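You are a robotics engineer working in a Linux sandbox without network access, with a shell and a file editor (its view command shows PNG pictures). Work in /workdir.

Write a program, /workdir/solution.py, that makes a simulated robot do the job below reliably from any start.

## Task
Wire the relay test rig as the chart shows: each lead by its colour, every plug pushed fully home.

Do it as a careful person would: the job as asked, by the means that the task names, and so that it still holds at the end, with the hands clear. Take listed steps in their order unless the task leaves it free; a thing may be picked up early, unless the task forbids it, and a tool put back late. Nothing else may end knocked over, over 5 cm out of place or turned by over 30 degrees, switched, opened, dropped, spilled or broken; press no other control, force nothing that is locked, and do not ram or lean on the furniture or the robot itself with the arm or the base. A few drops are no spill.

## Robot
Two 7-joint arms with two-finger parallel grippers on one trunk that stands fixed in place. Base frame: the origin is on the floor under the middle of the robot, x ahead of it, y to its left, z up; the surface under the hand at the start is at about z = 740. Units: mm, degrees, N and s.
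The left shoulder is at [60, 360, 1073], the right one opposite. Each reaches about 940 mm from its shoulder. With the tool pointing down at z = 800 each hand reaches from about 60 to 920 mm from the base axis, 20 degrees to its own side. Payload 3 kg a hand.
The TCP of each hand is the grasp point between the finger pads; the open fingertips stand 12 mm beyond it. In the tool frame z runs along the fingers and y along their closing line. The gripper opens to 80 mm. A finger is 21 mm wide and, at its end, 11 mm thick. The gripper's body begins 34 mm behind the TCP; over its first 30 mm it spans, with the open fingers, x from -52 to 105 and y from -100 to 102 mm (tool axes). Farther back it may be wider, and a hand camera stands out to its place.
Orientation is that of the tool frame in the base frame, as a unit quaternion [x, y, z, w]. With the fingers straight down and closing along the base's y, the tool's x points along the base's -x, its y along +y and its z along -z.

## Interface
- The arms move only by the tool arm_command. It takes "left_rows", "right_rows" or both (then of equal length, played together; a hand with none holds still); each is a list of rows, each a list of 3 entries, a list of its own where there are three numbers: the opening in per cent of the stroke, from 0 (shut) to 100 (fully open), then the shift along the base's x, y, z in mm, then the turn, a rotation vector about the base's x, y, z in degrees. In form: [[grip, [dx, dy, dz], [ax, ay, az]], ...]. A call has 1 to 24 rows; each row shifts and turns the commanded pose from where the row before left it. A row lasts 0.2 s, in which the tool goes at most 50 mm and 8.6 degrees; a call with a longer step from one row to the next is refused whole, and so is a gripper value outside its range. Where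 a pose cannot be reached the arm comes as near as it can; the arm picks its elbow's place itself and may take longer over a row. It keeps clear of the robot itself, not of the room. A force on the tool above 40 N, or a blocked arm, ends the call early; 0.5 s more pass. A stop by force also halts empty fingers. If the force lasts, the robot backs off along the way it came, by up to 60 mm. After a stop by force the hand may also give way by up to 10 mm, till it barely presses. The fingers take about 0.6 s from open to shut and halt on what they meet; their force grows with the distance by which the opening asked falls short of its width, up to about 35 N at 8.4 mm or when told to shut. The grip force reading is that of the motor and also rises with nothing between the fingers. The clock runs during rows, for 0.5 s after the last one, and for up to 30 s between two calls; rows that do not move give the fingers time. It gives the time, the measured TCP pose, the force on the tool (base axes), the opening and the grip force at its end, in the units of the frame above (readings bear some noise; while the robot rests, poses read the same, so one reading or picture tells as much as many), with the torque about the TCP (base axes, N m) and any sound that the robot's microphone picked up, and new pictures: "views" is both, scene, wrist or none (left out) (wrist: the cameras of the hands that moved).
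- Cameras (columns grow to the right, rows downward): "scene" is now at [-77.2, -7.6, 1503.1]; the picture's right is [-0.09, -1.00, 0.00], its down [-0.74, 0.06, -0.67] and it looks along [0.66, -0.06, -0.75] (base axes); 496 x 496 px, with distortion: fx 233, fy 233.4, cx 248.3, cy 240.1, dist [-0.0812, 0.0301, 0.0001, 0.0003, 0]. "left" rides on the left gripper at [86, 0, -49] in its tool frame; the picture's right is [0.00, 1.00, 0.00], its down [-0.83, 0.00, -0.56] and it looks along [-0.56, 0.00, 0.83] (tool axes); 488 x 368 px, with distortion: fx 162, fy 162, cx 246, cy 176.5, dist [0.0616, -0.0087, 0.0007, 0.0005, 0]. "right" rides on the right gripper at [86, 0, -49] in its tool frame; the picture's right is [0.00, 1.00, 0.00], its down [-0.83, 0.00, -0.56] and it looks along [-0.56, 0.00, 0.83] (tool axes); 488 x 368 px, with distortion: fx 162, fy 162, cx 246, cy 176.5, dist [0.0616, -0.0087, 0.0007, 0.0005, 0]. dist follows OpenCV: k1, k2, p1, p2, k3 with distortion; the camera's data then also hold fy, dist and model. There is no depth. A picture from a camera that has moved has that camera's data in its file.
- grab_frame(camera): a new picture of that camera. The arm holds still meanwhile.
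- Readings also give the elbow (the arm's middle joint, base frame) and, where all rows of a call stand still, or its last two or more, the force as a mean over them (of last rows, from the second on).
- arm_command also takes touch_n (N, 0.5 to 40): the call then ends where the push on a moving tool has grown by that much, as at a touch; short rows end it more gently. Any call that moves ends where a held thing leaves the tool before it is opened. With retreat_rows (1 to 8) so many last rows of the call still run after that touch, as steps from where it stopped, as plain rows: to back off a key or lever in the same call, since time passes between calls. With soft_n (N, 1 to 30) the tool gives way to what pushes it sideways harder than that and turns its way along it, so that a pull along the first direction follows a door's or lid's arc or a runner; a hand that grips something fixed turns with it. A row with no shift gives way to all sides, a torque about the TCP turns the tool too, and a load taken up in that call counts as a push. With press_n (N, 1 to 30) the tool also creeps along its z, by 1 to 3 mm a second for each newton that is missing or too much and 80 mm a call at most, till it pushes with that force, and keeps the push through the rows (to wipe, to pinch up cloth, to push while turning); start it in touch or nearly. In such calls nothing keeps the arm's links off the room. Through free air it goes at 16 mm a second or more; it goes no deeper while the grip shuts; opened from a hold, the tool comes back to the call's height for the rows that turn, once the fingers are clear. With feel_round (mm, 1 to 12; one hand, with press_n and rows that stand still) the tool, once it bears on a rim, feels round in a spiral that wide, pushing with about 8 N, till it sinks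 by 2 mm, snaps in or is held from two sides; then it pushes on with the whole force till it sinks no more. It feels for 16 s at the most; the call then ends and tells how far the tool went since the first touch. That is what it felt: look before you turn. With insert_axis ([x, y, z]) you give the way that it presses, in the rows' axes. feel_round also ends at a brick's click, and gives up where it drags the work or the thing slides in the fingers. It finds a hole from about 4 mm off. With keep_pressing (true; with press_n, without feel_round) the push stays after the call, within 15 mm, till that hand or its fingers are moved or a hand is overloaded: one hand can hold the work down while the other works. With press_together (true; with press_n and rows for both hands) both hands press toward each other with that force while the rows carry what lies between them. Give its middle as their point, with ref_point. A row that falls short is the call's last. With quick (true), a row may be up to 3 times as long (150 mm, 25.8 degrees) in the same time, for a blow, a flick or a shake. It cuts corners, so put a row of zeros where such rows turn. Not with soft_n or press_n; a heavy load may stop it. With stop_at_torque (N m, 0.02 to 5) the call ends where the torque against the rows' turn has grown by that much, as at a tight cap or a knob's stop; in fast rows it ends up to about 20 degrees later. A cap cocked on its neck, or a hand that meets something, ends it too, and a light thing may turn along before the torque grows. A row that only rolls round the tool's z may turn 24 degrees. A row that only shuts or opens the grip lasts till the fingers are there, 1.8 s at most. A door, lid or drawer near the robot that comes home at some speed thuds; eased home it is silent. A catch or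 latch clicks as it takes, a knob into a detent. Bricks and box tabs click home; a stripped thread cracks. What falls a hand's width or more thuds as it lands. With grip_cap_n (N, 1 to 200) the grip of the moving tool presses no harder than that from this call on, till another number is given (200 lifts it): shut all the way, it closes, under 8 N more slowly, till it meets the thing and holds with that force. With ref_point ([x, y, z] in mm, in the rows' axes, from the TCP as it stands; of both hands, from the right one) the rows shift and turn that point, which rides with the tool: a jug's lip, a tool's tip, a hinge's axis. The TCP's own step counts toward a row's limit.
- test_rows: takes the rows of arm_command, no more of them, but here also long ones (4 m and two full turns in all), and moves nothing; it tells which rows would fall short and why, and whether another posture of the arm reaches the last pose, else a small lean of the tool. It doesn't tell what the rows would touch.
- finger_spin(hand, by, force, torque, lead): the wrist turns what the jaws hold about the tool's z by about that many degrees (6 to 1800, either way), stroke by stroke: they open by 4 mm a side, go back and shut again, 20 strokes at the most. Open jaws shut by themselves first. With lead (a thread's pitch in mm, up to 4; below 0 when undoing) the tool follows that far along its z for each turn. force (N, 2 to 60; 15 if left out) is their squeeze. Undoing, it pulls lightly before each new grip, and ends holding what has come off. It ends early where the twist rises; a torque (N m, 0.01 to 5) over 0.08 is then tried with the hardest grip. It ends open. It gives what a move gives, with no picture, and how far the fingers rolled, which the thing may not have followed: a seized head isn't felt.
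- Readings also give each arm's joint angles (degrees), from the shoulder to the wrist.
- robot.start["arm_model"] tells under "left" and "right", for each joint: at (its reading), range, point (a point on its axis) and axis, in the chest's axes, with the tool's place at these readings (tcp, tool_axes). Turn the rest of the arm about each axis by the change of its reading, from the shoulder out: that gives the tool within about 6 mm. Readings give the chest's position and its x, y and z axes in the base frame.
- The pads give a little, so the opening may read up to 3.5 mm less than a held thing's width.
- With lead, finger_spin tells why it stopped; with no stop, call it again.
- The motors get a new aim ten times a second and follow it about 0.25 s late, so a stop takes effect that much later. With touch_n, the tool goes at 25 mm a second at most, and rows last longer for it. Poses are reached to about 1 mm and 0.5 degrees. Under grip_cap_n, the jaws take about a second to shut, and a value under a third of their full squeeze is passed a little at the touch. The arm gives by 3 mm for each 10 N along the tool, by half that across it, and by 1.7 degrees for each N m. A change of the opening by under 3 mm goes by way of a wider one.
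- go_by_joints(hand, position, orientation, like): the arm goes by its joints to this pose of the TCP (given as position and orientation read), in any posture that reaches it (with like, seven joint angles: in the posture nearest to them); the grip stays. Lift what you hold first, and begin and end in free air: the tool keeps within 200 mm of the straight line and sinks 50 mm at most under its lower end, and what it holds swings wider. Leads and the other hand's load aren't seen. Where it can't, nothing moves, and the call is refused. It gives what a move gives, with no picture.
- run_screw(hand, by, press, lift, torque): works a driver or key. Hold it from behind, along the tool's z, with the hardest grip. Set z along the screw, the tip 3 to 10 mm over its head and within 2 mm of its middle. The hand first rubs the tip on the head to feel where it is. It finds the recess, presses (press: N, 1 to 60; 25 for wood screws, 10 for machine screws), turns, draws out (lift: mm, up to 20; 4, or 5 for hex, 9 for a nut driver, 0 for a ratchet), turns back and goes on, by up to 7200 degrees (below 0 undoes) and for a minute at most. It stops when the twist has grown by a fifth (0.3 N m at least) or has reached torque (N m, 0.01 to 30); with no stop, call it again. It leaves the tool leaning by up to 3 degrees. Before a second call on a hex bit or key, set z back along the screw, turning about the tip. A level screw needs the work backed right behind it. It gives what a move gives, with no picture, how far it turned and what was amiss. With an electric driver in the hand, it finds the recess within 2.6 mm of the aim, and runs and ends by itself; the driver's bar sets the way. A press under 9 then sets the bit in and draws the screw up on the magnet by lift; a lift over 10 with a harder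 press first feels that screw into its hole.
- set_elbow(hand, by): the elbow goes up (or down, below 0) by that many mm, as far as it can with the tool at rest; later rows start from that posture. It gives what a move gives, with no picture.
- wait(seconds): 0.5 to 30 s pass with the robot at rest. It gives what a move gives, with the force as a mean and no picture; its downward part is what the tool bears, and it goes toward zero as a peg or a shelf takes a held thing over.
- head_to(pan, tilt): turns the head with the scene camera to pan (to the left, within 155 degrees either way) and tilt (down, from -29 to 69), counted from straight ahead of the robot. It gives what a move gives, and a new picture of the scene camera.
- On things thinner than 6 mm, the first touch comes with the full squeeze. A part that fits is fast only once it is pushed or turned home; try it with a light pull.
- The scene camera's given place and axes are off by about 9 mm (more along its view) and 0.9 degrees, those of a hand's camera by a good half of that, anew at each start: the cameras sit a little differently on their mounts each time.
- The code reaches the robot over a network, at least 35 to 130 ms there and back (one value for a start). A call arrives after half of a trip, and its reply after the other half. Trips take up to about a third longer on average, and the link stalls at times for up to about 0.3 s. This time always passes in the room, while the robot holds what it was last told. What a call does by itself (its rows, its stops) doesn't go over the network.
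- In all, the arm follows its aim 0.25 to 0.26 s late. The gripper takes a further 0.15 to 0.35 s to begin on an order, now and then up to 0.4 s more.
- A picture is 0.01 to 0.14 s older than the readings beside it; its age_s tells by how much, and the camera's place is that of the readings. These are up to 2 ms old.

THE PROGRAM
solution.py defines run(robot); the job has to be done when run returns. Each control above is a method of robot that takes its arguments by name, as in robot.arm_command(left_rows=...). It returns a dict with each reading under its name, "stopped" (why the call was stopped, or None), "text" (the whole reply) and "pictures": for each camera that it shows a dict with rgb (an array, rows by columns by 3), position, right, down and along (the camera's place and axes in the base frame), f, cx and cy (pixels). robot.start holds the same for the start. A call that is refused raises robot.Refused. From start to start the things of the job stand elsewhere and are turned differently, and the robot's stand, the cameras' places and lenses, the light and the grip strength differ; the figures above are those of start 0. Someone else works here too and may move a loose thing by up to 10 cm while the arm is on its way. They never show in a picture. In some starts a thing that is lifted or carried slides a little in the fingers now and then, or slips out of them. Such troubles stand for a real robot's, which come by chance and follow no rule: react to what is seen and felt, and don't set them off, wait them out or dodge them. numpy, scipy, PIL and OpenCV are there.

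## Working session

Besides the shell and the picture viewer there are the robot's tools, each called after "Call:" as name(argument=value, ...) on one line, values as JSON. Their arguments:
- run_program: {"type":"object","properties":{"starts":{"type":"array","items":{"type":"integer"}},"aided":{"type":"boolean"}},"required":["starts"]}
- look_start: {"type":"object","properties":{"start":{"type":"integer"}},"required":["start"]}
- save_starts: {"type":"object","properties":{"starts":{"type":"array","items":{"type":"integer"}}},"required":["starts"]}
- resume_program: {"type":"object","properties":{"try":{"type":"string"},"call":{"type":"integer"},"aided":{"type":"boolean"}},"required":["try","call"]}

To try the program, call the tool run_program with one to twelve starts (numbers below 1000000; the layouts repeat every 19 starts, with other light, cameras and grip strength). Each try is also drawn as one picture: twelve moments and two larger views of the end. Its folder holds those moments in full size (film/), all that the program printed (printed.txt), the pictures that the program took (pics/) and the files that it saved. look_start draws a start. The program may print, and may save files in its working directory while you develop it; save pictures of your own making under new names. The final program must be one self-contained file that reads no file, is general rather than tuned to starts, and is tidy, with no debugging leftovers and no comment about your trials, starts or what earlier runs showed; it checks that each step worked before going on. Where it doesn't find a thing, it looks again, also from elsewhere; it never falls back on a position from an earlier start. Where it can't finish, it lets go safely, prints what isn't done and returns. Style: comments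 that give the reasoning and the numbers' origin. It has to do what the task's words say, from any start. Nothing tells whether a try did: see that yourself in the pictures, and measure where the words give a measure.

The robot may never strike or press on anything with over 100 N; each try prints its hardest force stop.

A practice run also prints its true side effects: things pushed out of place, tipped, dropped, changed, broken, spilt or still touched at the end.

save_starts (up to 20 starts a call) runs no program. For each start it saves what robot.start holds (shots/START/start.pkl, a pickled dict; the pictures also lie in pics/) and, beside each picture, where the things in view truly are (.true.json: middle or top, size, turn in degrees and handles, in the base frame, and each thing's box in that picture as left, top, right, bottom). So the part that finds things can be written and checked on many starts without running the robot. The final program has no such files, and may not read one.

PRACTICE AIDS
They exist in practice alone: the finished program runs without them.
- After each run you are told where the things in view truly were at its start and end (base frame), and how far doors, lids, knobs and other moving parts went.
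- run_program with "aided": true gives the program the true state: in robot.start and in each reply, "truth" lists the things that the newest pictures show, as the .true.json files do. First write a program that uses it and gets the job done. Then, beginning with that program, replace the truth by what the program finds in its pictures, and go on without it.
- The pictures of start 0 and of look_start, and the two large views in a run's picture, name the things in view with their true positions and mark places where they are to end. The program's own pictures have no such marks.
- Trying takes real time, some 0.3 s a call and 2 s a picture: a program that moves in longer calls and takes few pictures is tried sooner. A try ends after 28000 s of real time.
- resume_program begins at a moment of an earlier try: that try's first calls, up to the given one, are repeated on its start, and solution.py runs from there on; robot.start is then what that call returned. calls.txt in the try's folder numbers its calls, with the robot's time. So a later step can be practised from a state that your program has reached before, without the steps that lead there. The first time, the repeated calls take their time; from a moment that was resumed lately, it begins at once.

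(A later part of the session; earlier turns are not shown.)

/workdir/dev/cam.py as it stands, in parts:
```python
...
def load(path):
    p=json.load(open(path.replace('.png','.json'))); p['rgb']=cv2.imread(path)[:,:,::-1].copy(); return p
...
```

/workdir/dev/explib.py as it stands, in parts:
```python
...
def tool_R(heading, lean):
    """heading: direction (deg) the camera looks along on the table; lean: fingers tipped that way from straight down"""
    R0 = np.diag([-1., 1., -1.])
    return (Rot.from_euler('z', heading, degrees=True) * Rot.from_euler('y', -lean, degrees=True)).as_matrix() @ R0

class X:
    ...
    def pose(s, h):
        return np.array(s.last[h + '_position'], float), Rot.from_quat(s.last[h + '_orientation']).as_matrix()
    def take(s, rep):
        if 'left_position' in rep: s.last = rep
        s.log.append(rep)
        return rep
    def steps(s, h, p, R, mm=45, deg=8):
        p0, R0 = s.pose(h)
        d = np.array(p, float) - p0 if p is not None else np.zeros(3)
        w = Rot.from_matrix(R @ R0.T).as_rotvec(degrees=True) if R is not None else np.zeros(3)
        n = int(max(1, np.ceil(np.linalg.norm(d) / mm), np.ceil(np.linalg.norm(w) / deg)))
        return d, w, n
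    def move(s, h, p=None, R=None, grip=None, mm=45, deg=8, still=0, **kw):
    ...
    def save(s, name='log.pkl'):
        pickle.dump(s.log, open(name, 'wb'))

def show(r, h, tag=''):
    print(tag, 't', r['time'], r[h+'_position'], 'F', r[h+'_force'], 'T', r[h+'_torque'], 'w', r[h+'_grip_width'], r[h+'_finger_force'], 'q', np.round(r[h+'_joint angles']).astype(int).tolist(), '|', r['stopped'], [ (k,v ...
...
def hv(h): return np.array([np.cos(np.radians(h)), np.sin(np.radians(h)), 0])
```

Call:
run_program(starts=[0], aided=true)

```text
start 0: the program ran to its end; ended at 94 s after 34 calls; force stops 7, the hardest at 55 N; side effects: none; picture: runs/005_start0/film.png
truly, at the start (base frame, mm): red test lead middle [428.0, 120.0, 744.0]; red banana plug middle [442.0, 355.0, 746.0], turned -1.0 degrees; red banana plug middle [369.0, -106.0, 746.0], turned -29.0 degrees; blue test lead middle [420.0, 104.0, 743.0]; blue banana plug middle [389.0, 334.0, 746.0], turned 8.0 degrees; blue banana plug middle [411.0, -130.0, 746.0], turned 175.0 degrees; green test lead middle [440.0, -40.0, 742.0]; green banana plug middle [456.0, 196.0, 746.0], turned -159.0 degrees; green banana plug middle [423.0, -277.0, 746.0], turned 144.0 degrees; yellow test lead middle [490.0, 22.0, 742.0]; yellow banana plug middle [490.0, 259.0, 746.0], turned -153.0 degrees; yellow banana plug middle [489.0, -215.0, 746.0], turned 130.0 degrees; black test lead middle [522.0, 90.0, 742.0]; black banana plug middle [521.0, 327.0, 746.0], turned -20.0 degrees; black banana plug middle [524.0, -147.0, 746.0], turned 13.0 degrees; bench supply middle [673.0, 270.0, 802.0], turned -92.0 degrees
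truly, at the end (base frame, mm): red test lead middle [428.0, 120.0, 744.0]; red banana plug middle [369.0, -106.0, 746.0], turned -29.0 degrees; blue test lead middle [420.0, 104.0, 743.0]; blue banana plug middle [389.0, 334.0, 746.0], turned 8.0 degrees; blue banana plug middle [411.0, -130.0, 746.0], turned 175.0 degrees; green test lead middle [440.0, -40.0, 742.0]; green banana plug middle [456.0, 196.0, 746.0], turned -159.0 degrees; green banana plug middle [423.0, -277.0, 746.0], turned 144.0 degrees; yellow test lead middle [490.0, 22.0, 742.0]; yellow banana plug middle [490.0, 259.0, 746.0], turned -153.0 degrees; yellow banana plug middle [489.0, -215.0, 746.0], turned 130.0 degrees; black test lead middle [522.0, 90.0, 742.0]; black banana plug middle [521.0, 327.0, 746.0], turned -20.0 degrees; black banana plug middle [524.0, -147.0, 746.0], turned 13.0 degrees; milliohm meter middle [665.0, -205.0, 802.0], turned -97.0 degrees; relay test jig middle [681.0, 32.0, 806.0], turned -94.0 degrees
lt': 0, 'foot_top_z': [740.0, 865.0]}] [{'name': 'milliohm meter', 'centre': [658.0, -204.0, 802.0], 'size': [160.0, 190.0, 125.0], 'yaw': -97.0, 'tilt': 0, 'foot_top_z': [740.0, 865.0]}]
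push t 85.1 [548.3, -190.2, 802.9] F [-14.8, 0.9, -0.1] T [-0.02, 0.05, -0.01] w 0.0 0.1 q [24, 24, -4, 133, -132, 21, -25] | None [('stops so far', '7, the hardest at 55 N')]
push t 86.5 [550.6, -190.5, 803.9] F [-16.1, 1.6, -0.2] T [0.02, 0.05, -0.02] w 0.0 0.0 q [23, 24, -5, 132, -131, 20, -25] | None [('stops so far', '7, the hardest at 55 N')]
push t 87.9 [552.3, -191.0, 804.4] F [-18.0, 2.8, 0.5] T [0.01, 0.0, -0.02] w 0.0 0.1 q [23, 24, -5, 132, -131, 20, -26] | None [('stops so far', '7, the hardest at 55 N')]
push t 89.2 [555.5, -191.4, 804.2] F [-17.4, 1.4, 0.7] T [0.03, 0.01, -0.02] w 0.0 0.1 q [23, 24, -5, 132, -131, 20, -26] | None [('stops so far', '7, the hardest at 55 N')]
open t 91.3 [555.4, -191.4, 804.3] F [0.3, -0.6, -0.1] T [0.0, 0.01, 0.03] w 24.0 0.1 q [23, 24, -5, 132, -131, 20, -26] | None [('stops so far', '7, the hardest at 55 N')]
[{'name': 'yellow test lead', 'centre': [490.0, 22.0, 742.0], 'corners': [[490.0, 227.0, 746.0], [489.0, -183.0, 746.0], [489.0, -183.0, 746.0], [490.0, 227.0, 746.0]], 'top_z': 746.0}, {'name': 'yellow banana plug', 'centre': [490.0, 259.0, 746.0], 'size': [12.0, 14.0, 52.0], 'yaw': -153.0, 'tilt': 90, 'foot_top_z': [740.0, 752.0]}, {'name': 'yellow banana plug', 'centre': [489.0, -215.0, 746.0], 'size': [12.0, 14.0, 52.0], 'yaw': 130.0, 'tilt': 90, 'foot_top_z': [740.0, 752.0]}] [{'name': 'bench supply', 'centre': [677.0, 270.0, 802.0], 'size': [150.0, 190.0, 125.0], 'yaw': -91.0, 'tilt': 0, 'foot_top_z': [740.0, 865.0]}] [{'name': 'milliohm meter', 'centre': [665.0, -205.0, 802.0], 'size': [160.0, 190.0, 125.0], 'yaw': -97.0, 'tilt': 0, 'foot_top_z': [740.0, 865.0]}]
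back t 92.6 [535.4, -187.9, 853.8] F [-0.4, 0.5, 0.4] T [0.01, 0.01, -0.03] w 24.0 0.1 q [25, 14, -6, 138, -123, 19, -34] | None [('stops so far', '7, the hardest at 55 N')]
[{'name': 'yellow test lead', 'centre': [490.0, 22.0, 742.0], 'corners': [[490.0, 227.0, 746.0], [489.0, -183.0, 746.0], [489.0, -183.0, 746.0], [490.0, 227.0, 746.0]], 'top_z': 746.0}, {'name': 'yellow banana plug', 'centre': [490.0, 259.0, 746.0], 'size': [12.0, 14.0, 52.0], 'yaw': -153.0, 'tilt': 90, 'foot_top_z': [740.0, 752.0]}, {'name': 'yellow banana plug', 'centre': [489.0, -215.0, 746.0], 'size': [12.0, 14.0, 52.0], 'yaw': 130.0, 'tilt': 90, 'foot_top_z': [740.0, 752.0]}]
```

```bash
cd /workdir; grep -v "^\[{\|^\[\]" runs/005_start0/printed.txt | cut -c1-330
```

```text
STOPPED stopped in row 2 (left hand): the force on the tool passed its limit at 40 N (the readings are from after the stop); the commanded pose is now the measured one
above t 8.4 [522.3, 311.0, 853.6] F [-1.3, 0.4, 3.8] T [-0.17, -0.25, -0.04] w 32.6 0.0 q [-86, -56, 108, 137, 34, 44, 86] | stopped in row 2 (left hand): the force on the tool passed its limit at 40 N (the readings are from after the stop); the commanded pose is now the measured one [('stops so far', '1, the hardest at 40 N'), 
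STOPPED stopped in row 3 (left hand): the force on the tool passed its limit at 55 N (the readings are from after the stop); the commanded pose is now the measured one
down t 9.6 [524.7, 310.1, 848.6] F [0.2, -0.7, 2.4] T [-0.01, -0.07, -0.01] w 32.6 0.0 q [-86, -55, 108, 139, 37, 38, 86] | stopped in row 3 (left hand): the force on the tool passed its limit at 55 N (the readings are from after the stop); the commanded pose is now the measured one [('stops so far', '2, the hardest at 55 N'), (
grip t 11.3 [524.7, 310.5, 849.0] F [-1.4, -0.9, 4.3] T [-0.16, -0.28, -0.15] w 0.0 24.2 q [-86, -55, 108, 139, 37, 39, 85] | None [('stops so far', '2, the hardest at 55 N')]
STOPPED stopped in row 3 (left hand): the force on the tool passed its limit at 45 N (the readings are from after the stop); the commanded pose is now the measured one
lift t 12.3 [526.1, 310.6, 847.9] F [-3.0, -0.1, 5.5] T [-0.18, -0.3, -0.11] w 11.7 3.6 q [-87, -55, 109, 139, 38, 37, 85] | stopped in row 3 (left hand): the force on the tool passed its limit at 45 N (the readings are from after the stop); the commanded pose is now the measured one [('stops so far', '3, the hardest at 55 N'), 
pre t 16.3 [476.7, 276.7, 800.0] F [0.5, 0.2, 0.2] T [-0.07, 0.02, 0.0] w 0.0 0.0 q [-71, -70, 114, 152, 136, 41, -66] | None [('stops so far', '3, the hardest at 55 N')]
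near t 18.1 [528.7, 273.3, 800.1] F [0.1, 0.3, -0.4] T [-0.02, 0.0, -0.02] w 0.0 0.1 q [-79, -72, 112, 144, 131, 42, -65] | None [('stops so far', '3, the hardest at 55 N')]
touch t 20.7 [547.6, 275.7, 799.8] F [-0.2, 0.1, 0.1] T [-0.02, 0.02, -0.03] w 0.0 0.1 q [-82, -73, 112, 141, 130, 42, -64] | None [('stops so far', '3, the hardest at 55 N')]
feel t 35.6 [562.5, 269.4, 809.3] F [-6.4, 0.2, 0.5] T [0.01, 0.04, 0.01] w 0.0 0.1 q [-82, -74, 112, 138, 124, 39, -60] | None [('the left tool went since the first touch', [-0.1, -6.0, 8.3]), ('stops so far', '3, the hardest at 55 N')]
1101.7]
right_orientation: [-0.001, 1.0, 0.0, 0.0]
right_force: [-0.1, 0.6, 0.7]
right_mean force: [0.02, -0.02, -0.03]
right_torque: [0.02, 0.02, -0.05]
right_grip_width: 80.0
right_finger_force: 0.1
right_joint angles: [-1.3, -28.1, -10.2, 141.8, -5.2, 66.0, -8.2]
right_elbow: [-16.1, -374.5, 1388.8]
left joints allow a turn about the tool's z of: [160.0, -260.0]
the left tool went since the first touch: [-0.1, -6.0, 8.3]
chest position: [-0.1, 0.1, 1073.0]
chest axes: [[1.0, 0.0, 0.0002], [0.0, 1.0, 0.0], [-0.0002, 0.0, 1.0]]
head pan, tilt: [-5.0, 48.2]
stops so far: 3, the hardest at 55 N
push t 37.0 [562.5, 269.7, 809.1] F [-20.5, -0.3, 0.1] T [0.02, 0.08, 0.03] w 0.0 0.1 q [-82, -74, 112, 138, 124, 39, -60] | None [('stops so far', '3, the hardest at 55 N')]
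push t 38.4 [564.7, 269.9, 809.3] F [-23.8, 0.2, 0.4] T [0.01, 0.07, -0.01] w 0.0 0.0 q [-83, -74, 112, 138, 123, 39, -60] | None [('stops so far', '3, the hardest at 55 N')]
push t 39.5 [566.4, 268.8, 808.5] F [-0.6, -0.8, -0.3] T [-0.05, 0.03, -0.04] w 0.0 0.0 q [-83, -74, 112, 138, 123, 39, -60] | stopped in row 3 (left hand): the force on the tool passed its limit at 40 N (the readings are from after the stop); the commanded pose is now the measured one [('stops so far', '4, the hardest at 55 N')
open t 41.0 [566.4, 268.8, 808.6] F [0.1, 0.5, 0.2] T [-0.01, 0.01, 0.01] w 24.5 0.1 q [-83, -74, 112, 138, 123, 39, -60] | None [('stops so far', '4, the hardest at 55 N')]
back t 42.4 [536.4, 269.6, 859.2] F [0.3, 0.6, 0.2] T [0.0, 0.0, -0.04] w 24.5 0.0 q [-75, -68, 105, 145, 116, 39, -58] | None [('stops so far', '4, the hardest at 55 N')]
STOPPED stopped in row 2 (right hand): the force on the tool passed its limit at 40 N (the readings are from after the stop); the commanded pose is now the measured one
above t 53.5 [489.2, -201.0, 859.9] F [-1.1, -0.3, 2.0] T [0.09, -0.18, -0.01] w 32.5 0.1 q [30, 19, 2, 129, -40, 64, -29] | stopped in row 2 (right hand): the force on the tool passed its limit at 40 N (the readings are from after the stop); the commanded pose is now the measured one [('stops so far', '5, the hardest at 55 N'),
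STOPPED stopped in row 4 (right hand): the force on the tool passed its limit at 52 N (the readings are from after the stop); the commanded pose is now the measured one
down t 54.8 [490.9, -198.6, 850.9] F [0.9, 0.6, 0.4] T [0.05, 0.07, -0.04] w 32.5 0.1 q [30, 18, 1, 132, -43, 58, -23] | stopped in row 4 (right hand): the force on the tool passed its limit at 52 N (the readings are from after the stop); the commanded pose is now the measured one [('stops so far', '6, the hardest at 55 N'), ('s
grip t 56.3 [490.5, -199.1, 852.1] F [-0.5, -1.5, 2.5] T [0.17, -0.25, -0.05] w 0.0 24.6 q [30, 18, 1, 131, -42, 59, -24] | None [('stops so far', '6, the hardest at 55 N')]
STOPPED stopped in row 2 (right hand): the force on the tool passed its limit at 52 N (the readings are from after the stop); the commanded pose is now the measured one
lift t 57.3 [493.0, -197.3, 849.2] F [0.5, 1.2, 0.1] T [0.0, 0.05, 0.01] w 0.0 24.2 q [30, 18, 1, 132, -44, 57, -22] | stopped in row 2 (right hand): the force on the tool passed its limit at 52 N (the readings are from after the stop); the commanded pose is now the measured one [('stops so far', '7, the hardest at 55 N'), ('sto
pre t 61.2 [464.1, -181.1, 800.8] F [0.9, -0.2, 0.7] T [-0.03, -0.01, 0.03] w 0.0 0.0 q [29, 17, -3, 146, -129, 29, -20] | None [('stops so far', '7, the hardest at 55 N')]
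near t 63.0 [514.6, -186.5, 800.1] F [0.7, -0.6, 0.3] T [0.01, 0.01, 0.02] w 0.0 0.1 q [26, 21, -4, 138, -133, 25, -21] | None [('stops so far', '7, the hardest at 55 N')]
touch t 65.6 [533.4, -186.9, 799.7] F [0.3, -1.2, -0.6] T [-0.02, 0.01, -0.01] w 0.0 0.0 q [25, 23, -4, 135, -132, 23, -23] | None [('stops so far', '7, the hardest at 55 N')]
feel t 83.8 [548.3, -190.7, 803.9] F [-7.8, 1.4, -0.3] T [0.0, 0.02, -0.03] w 0.0 0.0 q [24, 24, -4, 133, -132, 21, -25] | None [('the right tool went since the first touch', [-0.2, -2.0, 5.0]), ('stops so far', '7, the hardest at 55 N')]
]
right_orientation: [0.934, -0.057, 0.352, 0.019]
right_force: [-7.8, 1.4, -0.3]
right_mean force: [-7.41, 1.0, 0.06]
right_torque: [0.0, 0.02, -0.03]
right_grip_width: 0.0
right_finger_force: 0.0
right_joint angles: [23.5, 23.5, -4.5, 132.8, -131.6, 20.9, -24.8]
right_elbow: [246.4, -284.4, 1330.2]
right joints allow a turn about the tool's z of: [210.0, -240.0]
the right tool went since the first touch: [-0.2, -2.0, 5.0]
chest position: [-0.3, 0.2, 1073.0]
chest axes: [[1.0, 0.0, 0.0002], [0.0, 1.0, 0.0], [-0.0002, 0.0, 1.0]]
head pan, tilt: [-5.0, 48.2]
stops so far: 7, the hardest at 55 N
push t 85.1 [548.3, -190.2, 802.9] F [-14.8, 0.9, -0.1] T [-0.02, 0.05, -0.01] w 0.0 0.1 q [24, 24, -4, 133, -132, 21, -25] | None [('stops so far', '7, the hardest at 55 N')]
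push t 86.5 [550.6, -190.5, 803.9] F [-16.1, 1.6, -0.2] T [0.02, 0.05, -0.02] w 0.0 0.0 q [23, 24, -5, 132, -131, 20, -25] | None [('stops so far', '7, the hardest at 55 N')]
push t 87.9 [552.3, -191.0, 804.4] F [-18.0, 2.8, 0.5] T [0.01, 0.0, -0.02] w 0.0 0.1 q [23, 24, -5, 132, -131, 20, -26] | None [('stops so far', '7, the hardest at 55 N')]
push t 89.2 [555.5, -191.4, 804.2] F [-17.4, 1.4, 0.7] T [0.03, 0.01, -0.02] w 0.0 0.1 q [23, 24, -5, 132, -131, 20, -26] | None [('stops so far', '7, the hardest at 55 N')]
open t 91.3 [555.4, -191.4, 804.3] F [0.3, -0.6, -0.1] T [0.0, 0.01, 0.03] w 24.0 0.1 q [23, 24, -5, 132, -131, 20, -26] | None [('stops so far', '7, the hardest at 55 N')]
back t 92.6 [535.4, -187.9, 853.8] F [-0.4, 0.5, 0.4] T [0.01, 0.01, -0.03] w 24.0 0.1 q [25, 14, -6, 138, -123, 19, -34] | None [('stops so far', '7, the hardest at 55 N')]
```

View /workdir/runs/005_start0/film.png

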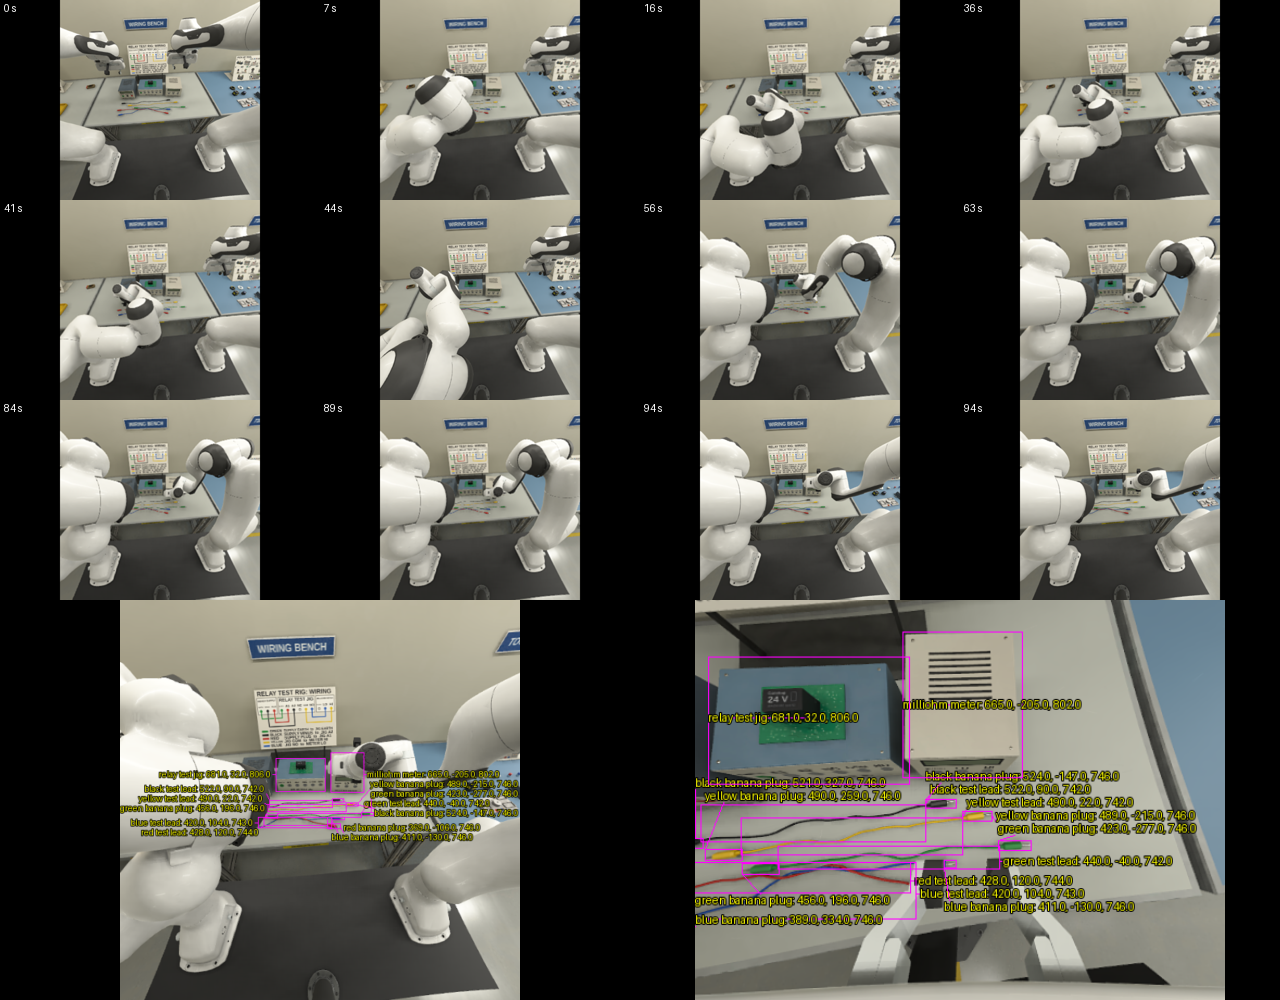

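```bash
cd /workdir/dev && cat > kin.py <<'E'
import numpy as np, pickle
from scipy.spatial.transform import Rotation as Rot
from explib import tool_R, hv
def skew(a): return np.array([[0,-a[2],a[1]],[a[2],0,-a[0]],[-a[1],a[0],0]])
class Kin:
    def __init__(s, m, chest=(0,0,1073.)):
        s.q0=np.radians(m['at']); s.lim=np.radians(m['range']); s.pt=np.array(m['point'])+chest
        s.ax=np.array(m['axis']); s.ax/=np.linalg.norm(s.ax,axis=1)[:,None]
        s.tcp=np.array(m['tcp'])+chest; s.R=np.array(m['tool_axes']).T
        s.K=np.array([skew(a) for a in s.ax]); s.K2=s.K@s.K
    def fk(s,q):
        # q: (N,7)
        N=len(q); R=np.tile(np.eye(3),(N,1,1)); t=np.zeros((N,3)); P=np.zeros((N,7,3)); A=np.zeros((N,7,3))
        d=q-s.q0
        for i in range(7):
            P[:,i]=R@s.pt[i]+t; A[:,i]=R@s.ax[i]
            Ri=np.eye(3)+np.sin(d[:,i])[:,None,None]*s.K[i]+(1-np.cos(d[:,i]))[:,None,None]*s.K2[i]
            R=R@Ri; t=P[:,i]-R@s.pt[i]
        return R@s.tcp+t, R@s.R, P, A
    def jac(s,q):
        p,R,P,A=s.fk(q)
        J=np.concatenate([np.cross(A,p[:,None]-P)/300,A],2).transpose(0,2,1)
        return p,R,J,P
    def ik(s,q,p,R,it=40,margin=np.radians(3)):
        q=q.copy()
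        for _ in range(it):
            p1,R1,J,P=s.jac(q)
            e=np.c_[(p-p1)/300,Rot.from_matrix(R@R1.transpose(0,2,1)).as_rotvec()]
            dq=(J.transpose(0,2,1)@np.linalg.solve(J@J.transpose(0,2,1)+1e-3*np.eye(6),e[...,None]))[...,0]
            dq*=np.minimum(1,0.4/(np.abs(dq).max(1)+1e-9))[:,None]
            q=np.clip(q+dq,s.lim[:,0]+margin,s.lim[:,1]-margin)
        return q,np.linalg.norm(e,axis=1)<3e-3,np.linalg.svd(J,compute_uv=False)[:,-1],P
if __name__=='__main__':
    st=pickle.load(open('../shots/0/start.pkl','rb'))
    k={h:Kin(st['arm_model'][h]) for h in ('left','right')}
    log=pickle.load(open('../runs/005_start0/log.pkl','rb'))
    for r in log[::4]:
        for h in k:
            p,R,J,P=k[h].jac(np.radians([r[h+'_joint angles']])); print(h,(p[0]-r[h+'_position']).round(1),(P[0,3]-r[h+'_elbow']).round(1),np.linalg.svd(J[0])[1][-1].round(3),end=' ')
        print()
    rng=np.random.default_rng(0)
    def best(h,p,R):
        K=k[h]; q=rng.uniform(K.lim[:,0],K.lim[:,1],(200,7)); q[:,0]*=.6;q[:,2]*=.6;q[:,1]*=.6; q[:,3]=2
        q,ok,sv,P=K.ik(q,np.array(p,float),R)
        mg=np.degrees(np.minimum(q-K.lim[:,0],K.lim[:,1]-q).min(1))
        ok&=(P[:,3,2]>1150)
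        if not ok.any(): return '--'
        sc=np.where(ok,np.minimum(mg/30,1)+np.minimum(sv/0.3,1)+(P[:,3,2]-1150)/500,-1); i=sc.argmax()
        return '%s m%.0f sv%.2f el%s'%(np.degrees(q[i]).round().astype(int).tolist(),mg[i],sv[i],P[i,3].round().astype(int).tolist())
    for x in (490,620,770):
        for y in (330,130,0,-130):
            print(x,y,'back',best('left',[x,y,800],tool_R(0,33)),'  fwd',best('left',[x,y,800],tool_R(180,-42)))
    for hd in (90,-90,180):
      for x in (300,500,700):
        for y in (330,100,-130,-300):
            print(hd,x,y,'back',best('left',[x,y,756],tool_R(hd,33)),'  fwd',best('left',[x,y,756],tool_R(hd+180,-42)))
E
time python3 kin.py
```

```text
left [ 0.1  0.2 -0. ] [-1.4  0.3  0.2] 0.485 right [-0.1 -0.3  0.4] [-1.4  1.6  1.2] 0.534 
left [-0.   0.5 -0.1] [-1.   0.3 -0.9] 0.473 right [ 0.  -0.2  0.3] [-1.4  1.6  1.2] 0.534 
left [-0.5  0.5 -0.4] [ 0.1  0.4 -0.2] 0.388 right [-0.1 -0.3  0.3] [-1.4  1.6  1.2] 0.534 
left [0.2 0.4 0.3] [ 1.2  0.3 -1.3] 0.367 right [-0.2 -0.3  0.4] [-1.4  1.6  1.2] 0.534 
left [-0.2  0.2 -0.2] [-1.3 -0.4  2.4] 0.504 right [-0.2 -0.3  0.4] [-1.4  1.6  1.2] 0.534 
left [-0.9  0.   0.4] [-0.5 -2.1  4.2] 0.504 right [-0.3 -0.6  0.3] [-2.8  0.2  0.1] 0.497 
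left [-0.2  0.3 -0.1] [ 0.6  0.5 -1.8] 0.504 right [ 0.3 -0.3 -0.2] [-0.2  0.  -0.1] 0.272 
left [ 0.5  0.3 -0. ] [ 0.2  1.  -1.4] 0.504 right [ 0.   0.2 -0.4] [ 1.5  0.3 -1.8] 0.244 
left [0.1 0.5 0.2] [ 0.2  1.  -1.4] 0.504 right [ 0.3 -0.  -0. ] [-1.8 -2.2 -1.7] 0.226 
490 330 back [87, 48, -63, 148, 139, 29, -94] m25 sv0.35 el[145, 105, 1258]   fwd [-76, 44, 64, 152, -154, 38, -61] m10 sv0.40 el[189, 580, 1277]
490 130 back [116, 69, -63, 139, 118, 27, -37] m30 sv0.29 el[-8, 51, 1152]   fwd [16, 21, 13, 139, -130, 29, -28] m34 sv0.30 el[238, 291, 1338]
490 0 back [-89, -42, 133, 136, -16, -7, 74] m26 sv0.35 el[118, 107, 1271]   fwd [35, 28, 7, 127, -108, 30, -39] m47 sv0.30 el[236, 225, 1313]
490 -130 back [84, 45, -36, 115, -26, 10, 86] m33 sv0.33 el[134, 96, 1251]   fwd [52, 38, 0, 110, -85, 32, -53] m61 sv0.32 el[220, 155, 1270]
620 330 back [-63, 53, 58, 128, -123, 31, 88] m31 sv0.32 el[251, 577, 1226]   fwd [-61, 51, 56, 129, -142, 32, -74] m22 sv0.35 el[253, 568, 1234]
620 130 back [55, 40, -30, 130, 0, -14, 36] m19 sv0.31 el[242, 174, 1270]   fwd [-8, 37, 29, 120, -125, 29, -51] m39 sv0.30 el[310, 353, 1283]
620 0 back [64, 45, -33, 115, -22, -1, 67] m32 sv0.30 el[221, 135, 1246]   fwd [15, 41, 20, 108, -106, 31, -57] m58 sv0.31 el[311, 265, 1260]
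620 -130 back [50, 50, -9, 92, -48, 21, 87] m32 sv0.31 el[261, 146, 1216]   fwd [40, 49, 3, 91, -80, 29, -69] m50 sv0.30 el[281, 167, 1216]
770 330 back [-46, 65, 52, 99, -104, 30, 66] m34 sv0.30 el[319, 537, 1163]   fwd [133, -66, -128, 100, -124, 28, -98] m31 sv0.29 el[317, 544, 1157]
770 130 back [31, 51, -16, 98, -17, 2, 41] m35 sv0.30 el[324, 228, 1213]   fwd [-18, 60, 42, 92, -114, 32, -84] m39 sv0.31 el[367, 402, 1176]
770 0 back [34, 57, -10, 81, -32, 15, 60] m42 sv0.31 el[325, 200, 1177]   fwd [50, 62, -30, 86, -17, 3, -120] m36 sv0.32 el[292, 147, 1160]
770 -130 back --   fwd --
90 300 330 back [-21, 17, 34, 164, -79, 43, -179] m10 sv0.30 el[226, 373, 1354]   fwd [-12, 21, 32, 161, -74, 53, 3] m13 sv0.37 el[242, 354, 1344]
90 300 100 back [15, 30, 35, 141, -47, 55, -178] m31 sv0.50 el[256, 258, 1314]   fwd [59, 28, -2, 137, -26, 55, -11] m37 sv0.51 el[177, 175, 1315]
90 300 -130 back [39, 52, 33, 97, -38, 76, -179] m30 sv0.40 el[257, 141, 1214]   fwd [70, 51, -2, 90, -13, 80, -14] m48 sv0.36 el[163, 82, 1209]
90 300 -300 back --   fwd --
90 500 330 back [84, 60, -56, 138, 42, 31, 84] m35 sv0.42 el[160, 73, 1193]   fwd [17, 30, -2, 133, -58, 48, -23] m41 sv0.44 el[279, 296, 1307]
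90 500 100 back [-13, 59, 56, 112, -72, 83, -187] m22 sv0.48 el[362, 361, 1196]   fwd [41, 41, -1, 110, -34, 64, -25] m58 sv0.45 el[264, 186, 1259]
90 500 -130 back --   fwd --
90 500 -300 back --   fwd --
90 700 330 back [51, 64, -47, 98, 15, 43, 98] m21 sv0.40 el[300, 158, 1164]   fwd [15, 50, -3, 93, -47, 58, -44] m49 sv0.39 el[348, 290, 1211]
90 700 100 back --   fwd --
90 700 -130 back --   fwd --
90 700 -300 back --   fwd --
-90 300 330 back [-73, 50, 54, 147, 147, -17, 97] m16 sv0.38 el[202, 604, 1238]   fwd [8, 17, -17, 164, 83, 47, -2] m10 sv0.35 el[229, 361, 1352]
-90 300 100 back [56, 19, -11, 154, 124, 31, -165] m20 sv0.30 el[172, 220, 1346]   fwd [18, 21, 19, 155, 125, 33, 1] m19 sv0.31 el[228, 278, 1341]
-90 300 -130 back [102, 40, -35, 126, 120, 32, -125] m44 sv0.32 el[52, 100, 1270]   fwd [74, 34, -10, 126, 133, 28, 29] m31 sv0.30 el[141, 130, 1291]
-90 300 -300 back [-68, -65, 133, 98, 110, 38, -90] m31 sv0.35 el[-1, 51, 1158]   fwd [104, 58, -37, 99, 122, 33, 70] m41 sv0.32 el[33, 54, 1183]
-90 500 330 back [-5, 27, 2, 138, 64, 36, -152] m36 sv0.36 el[275, 375, 1319]   fwd [-11, 29, 4, 135, 65, 45, 23] m39 sv0.41 el[281, 397, 1311]
-90 500 100 back [36, 31, -8, 130, 88, 32, -143] m44 sv0.32 el[255, 233, 1302]   fwd [25, 32, -1, 130, 92, 38, 29] m44 sv0.36 el[274, 261, 1299]
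-90 500 -130 back [61, 46, -14, 105, 87, 29, -116] m53 sv0.30 el[216, 124, 1237]   fwd [53, 45, -8, 106, 99, 32, 49] m54 sv0.31 el[237, 142, 1239]
-90 500 -300 back --   fwd --
-90 700 330 back [-5, 47, 2, 99, 45, 47, -129] m52 sv0.40 el[346, 383, 1229]   fwd [-8, 49, 2, 96, 52, 55, 45] m50 sv0.41 el[350, 396, 1218]
-90 700 100 back [15, 50, 3, 94, 52, 38, -116] m49 sv0.37 el[344, 278, 1212]   fwd [14, 51, 3, 93, 64, 44, 54] m48 sv0.38 el[349, 286, 1206]
-90 700 -130 back --   fwd --
-90 700 -300 back --   fwd --
180 300 330 back [43, 20, -31, 158, 24, 41, -193] m16 sv0.36 el[216, 274, 1347]   fwd [51, 28, -38, 152, 29, 54, -18] m22 sv0.44 el[228, 234, 1323]
180 300 100 back [37, 23, 3, 144, 29, 43, -166] m30 sv0.46 el[217, 236, 1331]   fwd [35, 27, 3, 138, 29, 54, 12] m36 sv0.50 el[236, 233, 1317]
180 300 -130 back [55, 40, 2, 110, 32, 54, -148] m59 sv0.44 el[211, 140, 1262]   fwd [53, 44, 2, 104, 36, 64, 29] m55 sv0.43 el[227, 137, 1244]
180 300 -300 back --   fwd --
180 500 330 back [4, 33, 0, 122, 2, 58, -178] m31 sv0.47 el[303, 345, 1291]   fwd [3, 38, 0, 114, 2, 70, 2] m60 sv0.45 el[321, 347, 1269]
180 500 100 back [25, 40, 1, 109, 15, 62, -164] m45 sv0.43 el[301, 246, 1261]   fwd [24, 45, 1, 100, 16, 74, 15] m54 sv0.41 el[318, 245, 1237]
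180 500 -130 back [45, 61, -4, 70, 26, 77, -150] m38 sv0.27 el[288, 141, 1157]   fwd --
180 500 -300 back --   fwd --
180 700 330 back --   fwd --
180 700 100 back --   fwd --
180 700 -130 back --   fwd --
180 700 -300 back --   fwd --
real	0m19.901s
user	0m19.588s
sys	0m0.246s
```

```bash
cd /workdir/dev && cat > e4.py <<'E'
def brief(r, col):
    for t in r.get('truth', []):
        if t['name'].startswith(col): print('    ', t['name'], t['centre'], t.get('yaw'), t.get('tilt'), t.get('corners'))
def job(x, robot, h, col, c, hd, sock, shd, lean, fwd, like, box):
    RR = (lambda a: tool_R(a+180,-lean)) if fwd else (lambda a: tool_R(a,lean))
    g = np.array(c,float) + hv(hd)*(8-23); g[2]=756.8
    r=x.take(robot.go_by_joints(hand=h, position=(g+[0,0,200]).tolist(), orientation=Rot.from_matrix(RR(hd)).as_quat().tolist(), like=like)); show(r,h,'gbj')
    x.move(h, g+[0,0,120], RR(hd), grip=30, still=2)
    r=x.move(h, g+[0,0,30], RR(hd), still=3, views='wrist'); show(r,h,'above')
    r=x.move(h, g, RR(hd), mm=10, still=3, views='wrist'); show(r,h,'down')
    r=x.move(h, grip=0, still=2, views='wrist'); show(r,h,'grip'); brief(r,col)
    r=x.move(h, g+[0,0,60], RR(hd), mm=20, still=2, views='wrist'); show(r,h,'lift'); brief(r,col)
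    s=np.array(sock,float)+[0,0,10.5]
    d,w,n=x.steps(h, s-hv(shd)*120, RR(shd))
    t=robot.test_rows(**{h+'_rows':[[0,d.tolist(),w.tolist()]]}); print({k:v for k,v in t.items()})
    r=x.move(h, s-hv(shd)*120, RR(shd), still=2, views='wrist'); show(r,h,'pre'); brief(r,col)
    r=x.move(h, s-hv(shd)*50, RR(shd), mm=20, still=3, views='wrist'); show(r,h,'near'); brief(r,col)
    r=x.move(h, s-hv(shd)*30, RR(shd), mm=2, touch_n=3, views='wrist'); show(r,h,'touch'); brief(r,col)
    r=x.take(robot.arm_command(**{h+'_rows':[[0,[0,0,0],[0,0,0]]]*5}, press_n=12, feel_round=5, insert_axis=hv(shd).tolist(), views='wrist')); show(r,h,'feel'); print([l for l in r['text'].split('\n') if not l.startswith(('left_','right_','chest','head'))]); brief(r,(col,box))
    for i in range(8):
        p,R=x.pose(h)
        r=x.take(robot.arm_command(**{h+'_rows':[[0,(hv(shd)*1).tolist(),[0,0,0]]]*1+[[0,[0,0,0],[0,0,0]]]*3})); show(r,h,'push')
        if np.linalg.norm(r[h+'_force'])>16: break
    r=x.move(h, grip=30, still=2, views='wrist'); show(r,h,'open'); brief(r,(col,box))
    p,R=x.pose(h)
    r=x.move(h, p-hv(shd)*30+[0,0,50], still=2, views='wrist'); show(r,h,'back'); brief(r,col)
    r=x.move(h, p-hv(shd)*100+[0,0,200], still=2, views='both')
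def run(robot):
    x = X(robot); t0=time.time()
    x.move('right', [450,-450,1100], tool_R(0,0))
    job(x, robot, 'left', 'red', [442,355,746], 90.5, [576.5,229.3,790], -2, 42, True, [17, 30, -2, 133, -58, 48, -23], 'bench')
    x.move('left', [450,450,1100], tool_R(180,0))
    n=hv(-7); u=hv(83)
    job(x, robot, 'right', 'green', [423,-277,746], -95, np.array([658,-204,790])-95*n, -7, 33, False, [20, 30, 0, 133, 58, 48, -160], 'mill')
    x.save()
E
cat explib.py e4.py > ../solution.py
```

```text
(no output)
```

Call:
run_program(starts=[0], aided=true)

```text
start 0: the program ran to its end; ended at 87 s after 48 calls; force stops 0; side effects: none; picture: runs/006_start0/film.png
truly, at the start (base frame, mm): red test lead middle [428.0, 120.0, 744.0]; red banana plug middle [442.0, 355.0, 746.0], turned -1.0 degrees; red banana plug middle [369.0, -106.0, 746.0], turned -29.0 degrees; blue test lead middle [420.0, 104.0, 743.0]; blue banana plug middle [389.0, 334.0, 746.0], turned 8.0 degrees; blue banana plug middle [411.0, -130.0, 746.0], turned 175.0 degrees; green test lead middle [440.0, -40.0, 742.0]; green banana plug middle [456.0, 196.0, 746.0], turned -159.0 degrees; green banana plug middle [423.0, -277.0, 746.0], turned 144.0 degrees; yellow test lead middle [490.0, 22.0, 742.0]; yellow banana plug middle [490.0, 259.0, 746.0], turned -153.0 degrees; yellow banana plug middle [489.0, -215.0, 746.0], turned 130.0 degrees; black test lead middle [522.0, 90.0, 742.0]; black banana plug middle [521.0, 327.0, 746.0], turned -20.0 degrees; black banana plug middle [524.0, -147.0, 746.0], turned 13.0 degrees; bench supply middle [673.0, 270.0, 802.0], turned -92.0 degrees
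truly, at the end (base frame, mm): red test lead middle [437.0, 105.0, 755.0]; red banana plug middle [568.0, 228.0, 792.0], turned 37.0 degrees; red banana plug middle [370.0, -107.0, 746.0], turned 176.0 degrees; blue test lead middle [417.0, 105.0, 744.0]; blue banana plug middle [388.0, 339.0, 746.0], turned -170.0 degrees; blue banana plug middle [411.0, -130.0, 746.0], turned -9.0 degrees; green test lead middle [435.0, -24.0, 746.0]; green banana plug middle [456.0, 208.0, 746.0], turned -165.0 degrees; green banana plug middle [456.0, -249.0, 746.0], turned -114.0 degrees; yellow test lead middle [490.0, 22.0, 742.0]; yellow banana plug middle [490.0, 259.0, 746.0], turned -153.0 degrees; yellow banana plug middle [489.0, -215.0, 746.0], turned 130.0 degrees; black test lead middle [522.0, 90.0, 742.0]; black banana plug middle [521.0, 327.0, 746.0], turned -20.0 degrees; black banana plug middle [524.0, -147.0, 746.0], turned 13.0 degrees; milliohm meter middle [658.0, -204.0, 802.0], turned -97.0 degrees
d out of reach, approached as far as the arm can: row 2, 3, 4, 5 (row 2: joint 1, 7 at its end (1 is at the shoulder); short by 0.0 mm and 0.0 degrees)', "right joints allow a turn about the tool's z of: [320.0, 0.0]"]
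     green test lead [433.0, -21.0, 756.0] None None [[426.0, -193.0, 793.0], [440.0, -205.0, 797.0], [458.0, 176.0, 746.0], [458.0, 176.0, 746.0]]
     green banana plug [456.0, 207.0, 746.0] -174.0 90 None
     green banana plug [463.0, -228.0, 799.0] 164.0 93 None
     milliohm meter [658.0, -204.0, 802.0] -97.0 0 None
push t 75.2 [451.3, -216.9, 809.7] F [0.1, 0.9, 0.4] T [0.01, 0.01, -0.03] w 12.6 35.2 q [162, -18, -138, 149, -92, 42, -209] | None []
push t 76.0 [451.3, -216.9, 809.7] F [0.0, -0.4, -0.5] T [0.03, 0.0, -0.02] w 12.6 34.4 q [162, -18, -138, 149, -92, 42, -209] | None []
push t 77.4 [452.2, -217.2, 809.7] F [-0.5, -0.3, -1.0] T [0.02, -0.02, 0.0] w 12.6 34.5 q [162, -18, -138, 149, -92, 42, -209] | None []
push t 78.7 [453.3, -217.2, 809.6] F [-0.4, 0.5, -0.2] T [0.03, 0.0, 0.0] w 12.6 34.9 q [162, -18, -138, 149, -93, 42, -209] | None []
push t 80.1 [453.3, -217.3, 809.6] F [-0.4, 0.2, 0.2] T [-0.01, -0.02, 0.04] w 12.6 35.2 q [162, -18, -138, 149, -93, 42, -209] | None []
push t 81.5 [454.3, -217.3, 809.4] F [0.2, 0.3, -0.1] T [-0.02, 0.0, 0.01] w 12.6 35.6 q [162, -18, -138, 149, -93, 42, -209] | None []
push t 82.8 [455.5, -217.4, 809.2] F [0.9, 0.5, 1.0] T [0.01, 0.05, 0.0] w 12.6 35.2 q [162, -18, -138, 149, -93, 42, -209] | None []
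push t 84.3 [454.5, -218.0, 810.8] F [-0.5, 0.7, -0.1] T [-0.01, 0.04, 0.03] w 12.6 34.8 q [162, -18, -138, 149, -93, 41, -209] | None []
open t 85.9 [454.4, -218.0, 810.8] F [-0.1, 0.7, -0.1] T [0.03, 0.04, 0.03] w 23.9 0.1 q [162, -18, -138, 149, -93, 41, -209] | None []
     green test lead [435.0, -24.0, 746.0] None None [[442.0, -220.0, 746.0], [442.0, -220.0, 746.0], [458.0, 176.0, 746.0], [458.0, 176.0, 746.0]]
     green banana plug [456.0, 208.0, 746.0] -165.0 90 None
     green banana plug [456.0, -249.0, 746.0] -114.0 90 None
     milliohm meter [658.0, -204.0, 802.0] -97.0 0 None
back t 86.6 [454.4, -218.0, 810.8] F [0.4, 0.0, 0.6] T [0.01, -0.01, 0.01] w 23.9 0.1 q [162, -18, -138, 149, -93, 41, -209] | None []
     green test lead [435.0, -24.0, 746.0] None None [[442.0, -220.0, 746.0], [442.0, -220.0, 746.0], [458.0, 176.0, 746.0], [458.0, 176.0, 746.0]]
     green banana plug [456.0, 208.0, 746.0] -165.0 90 None
     green banana plug [456.0, -249.0, 746.0] -114.0 90 None
```

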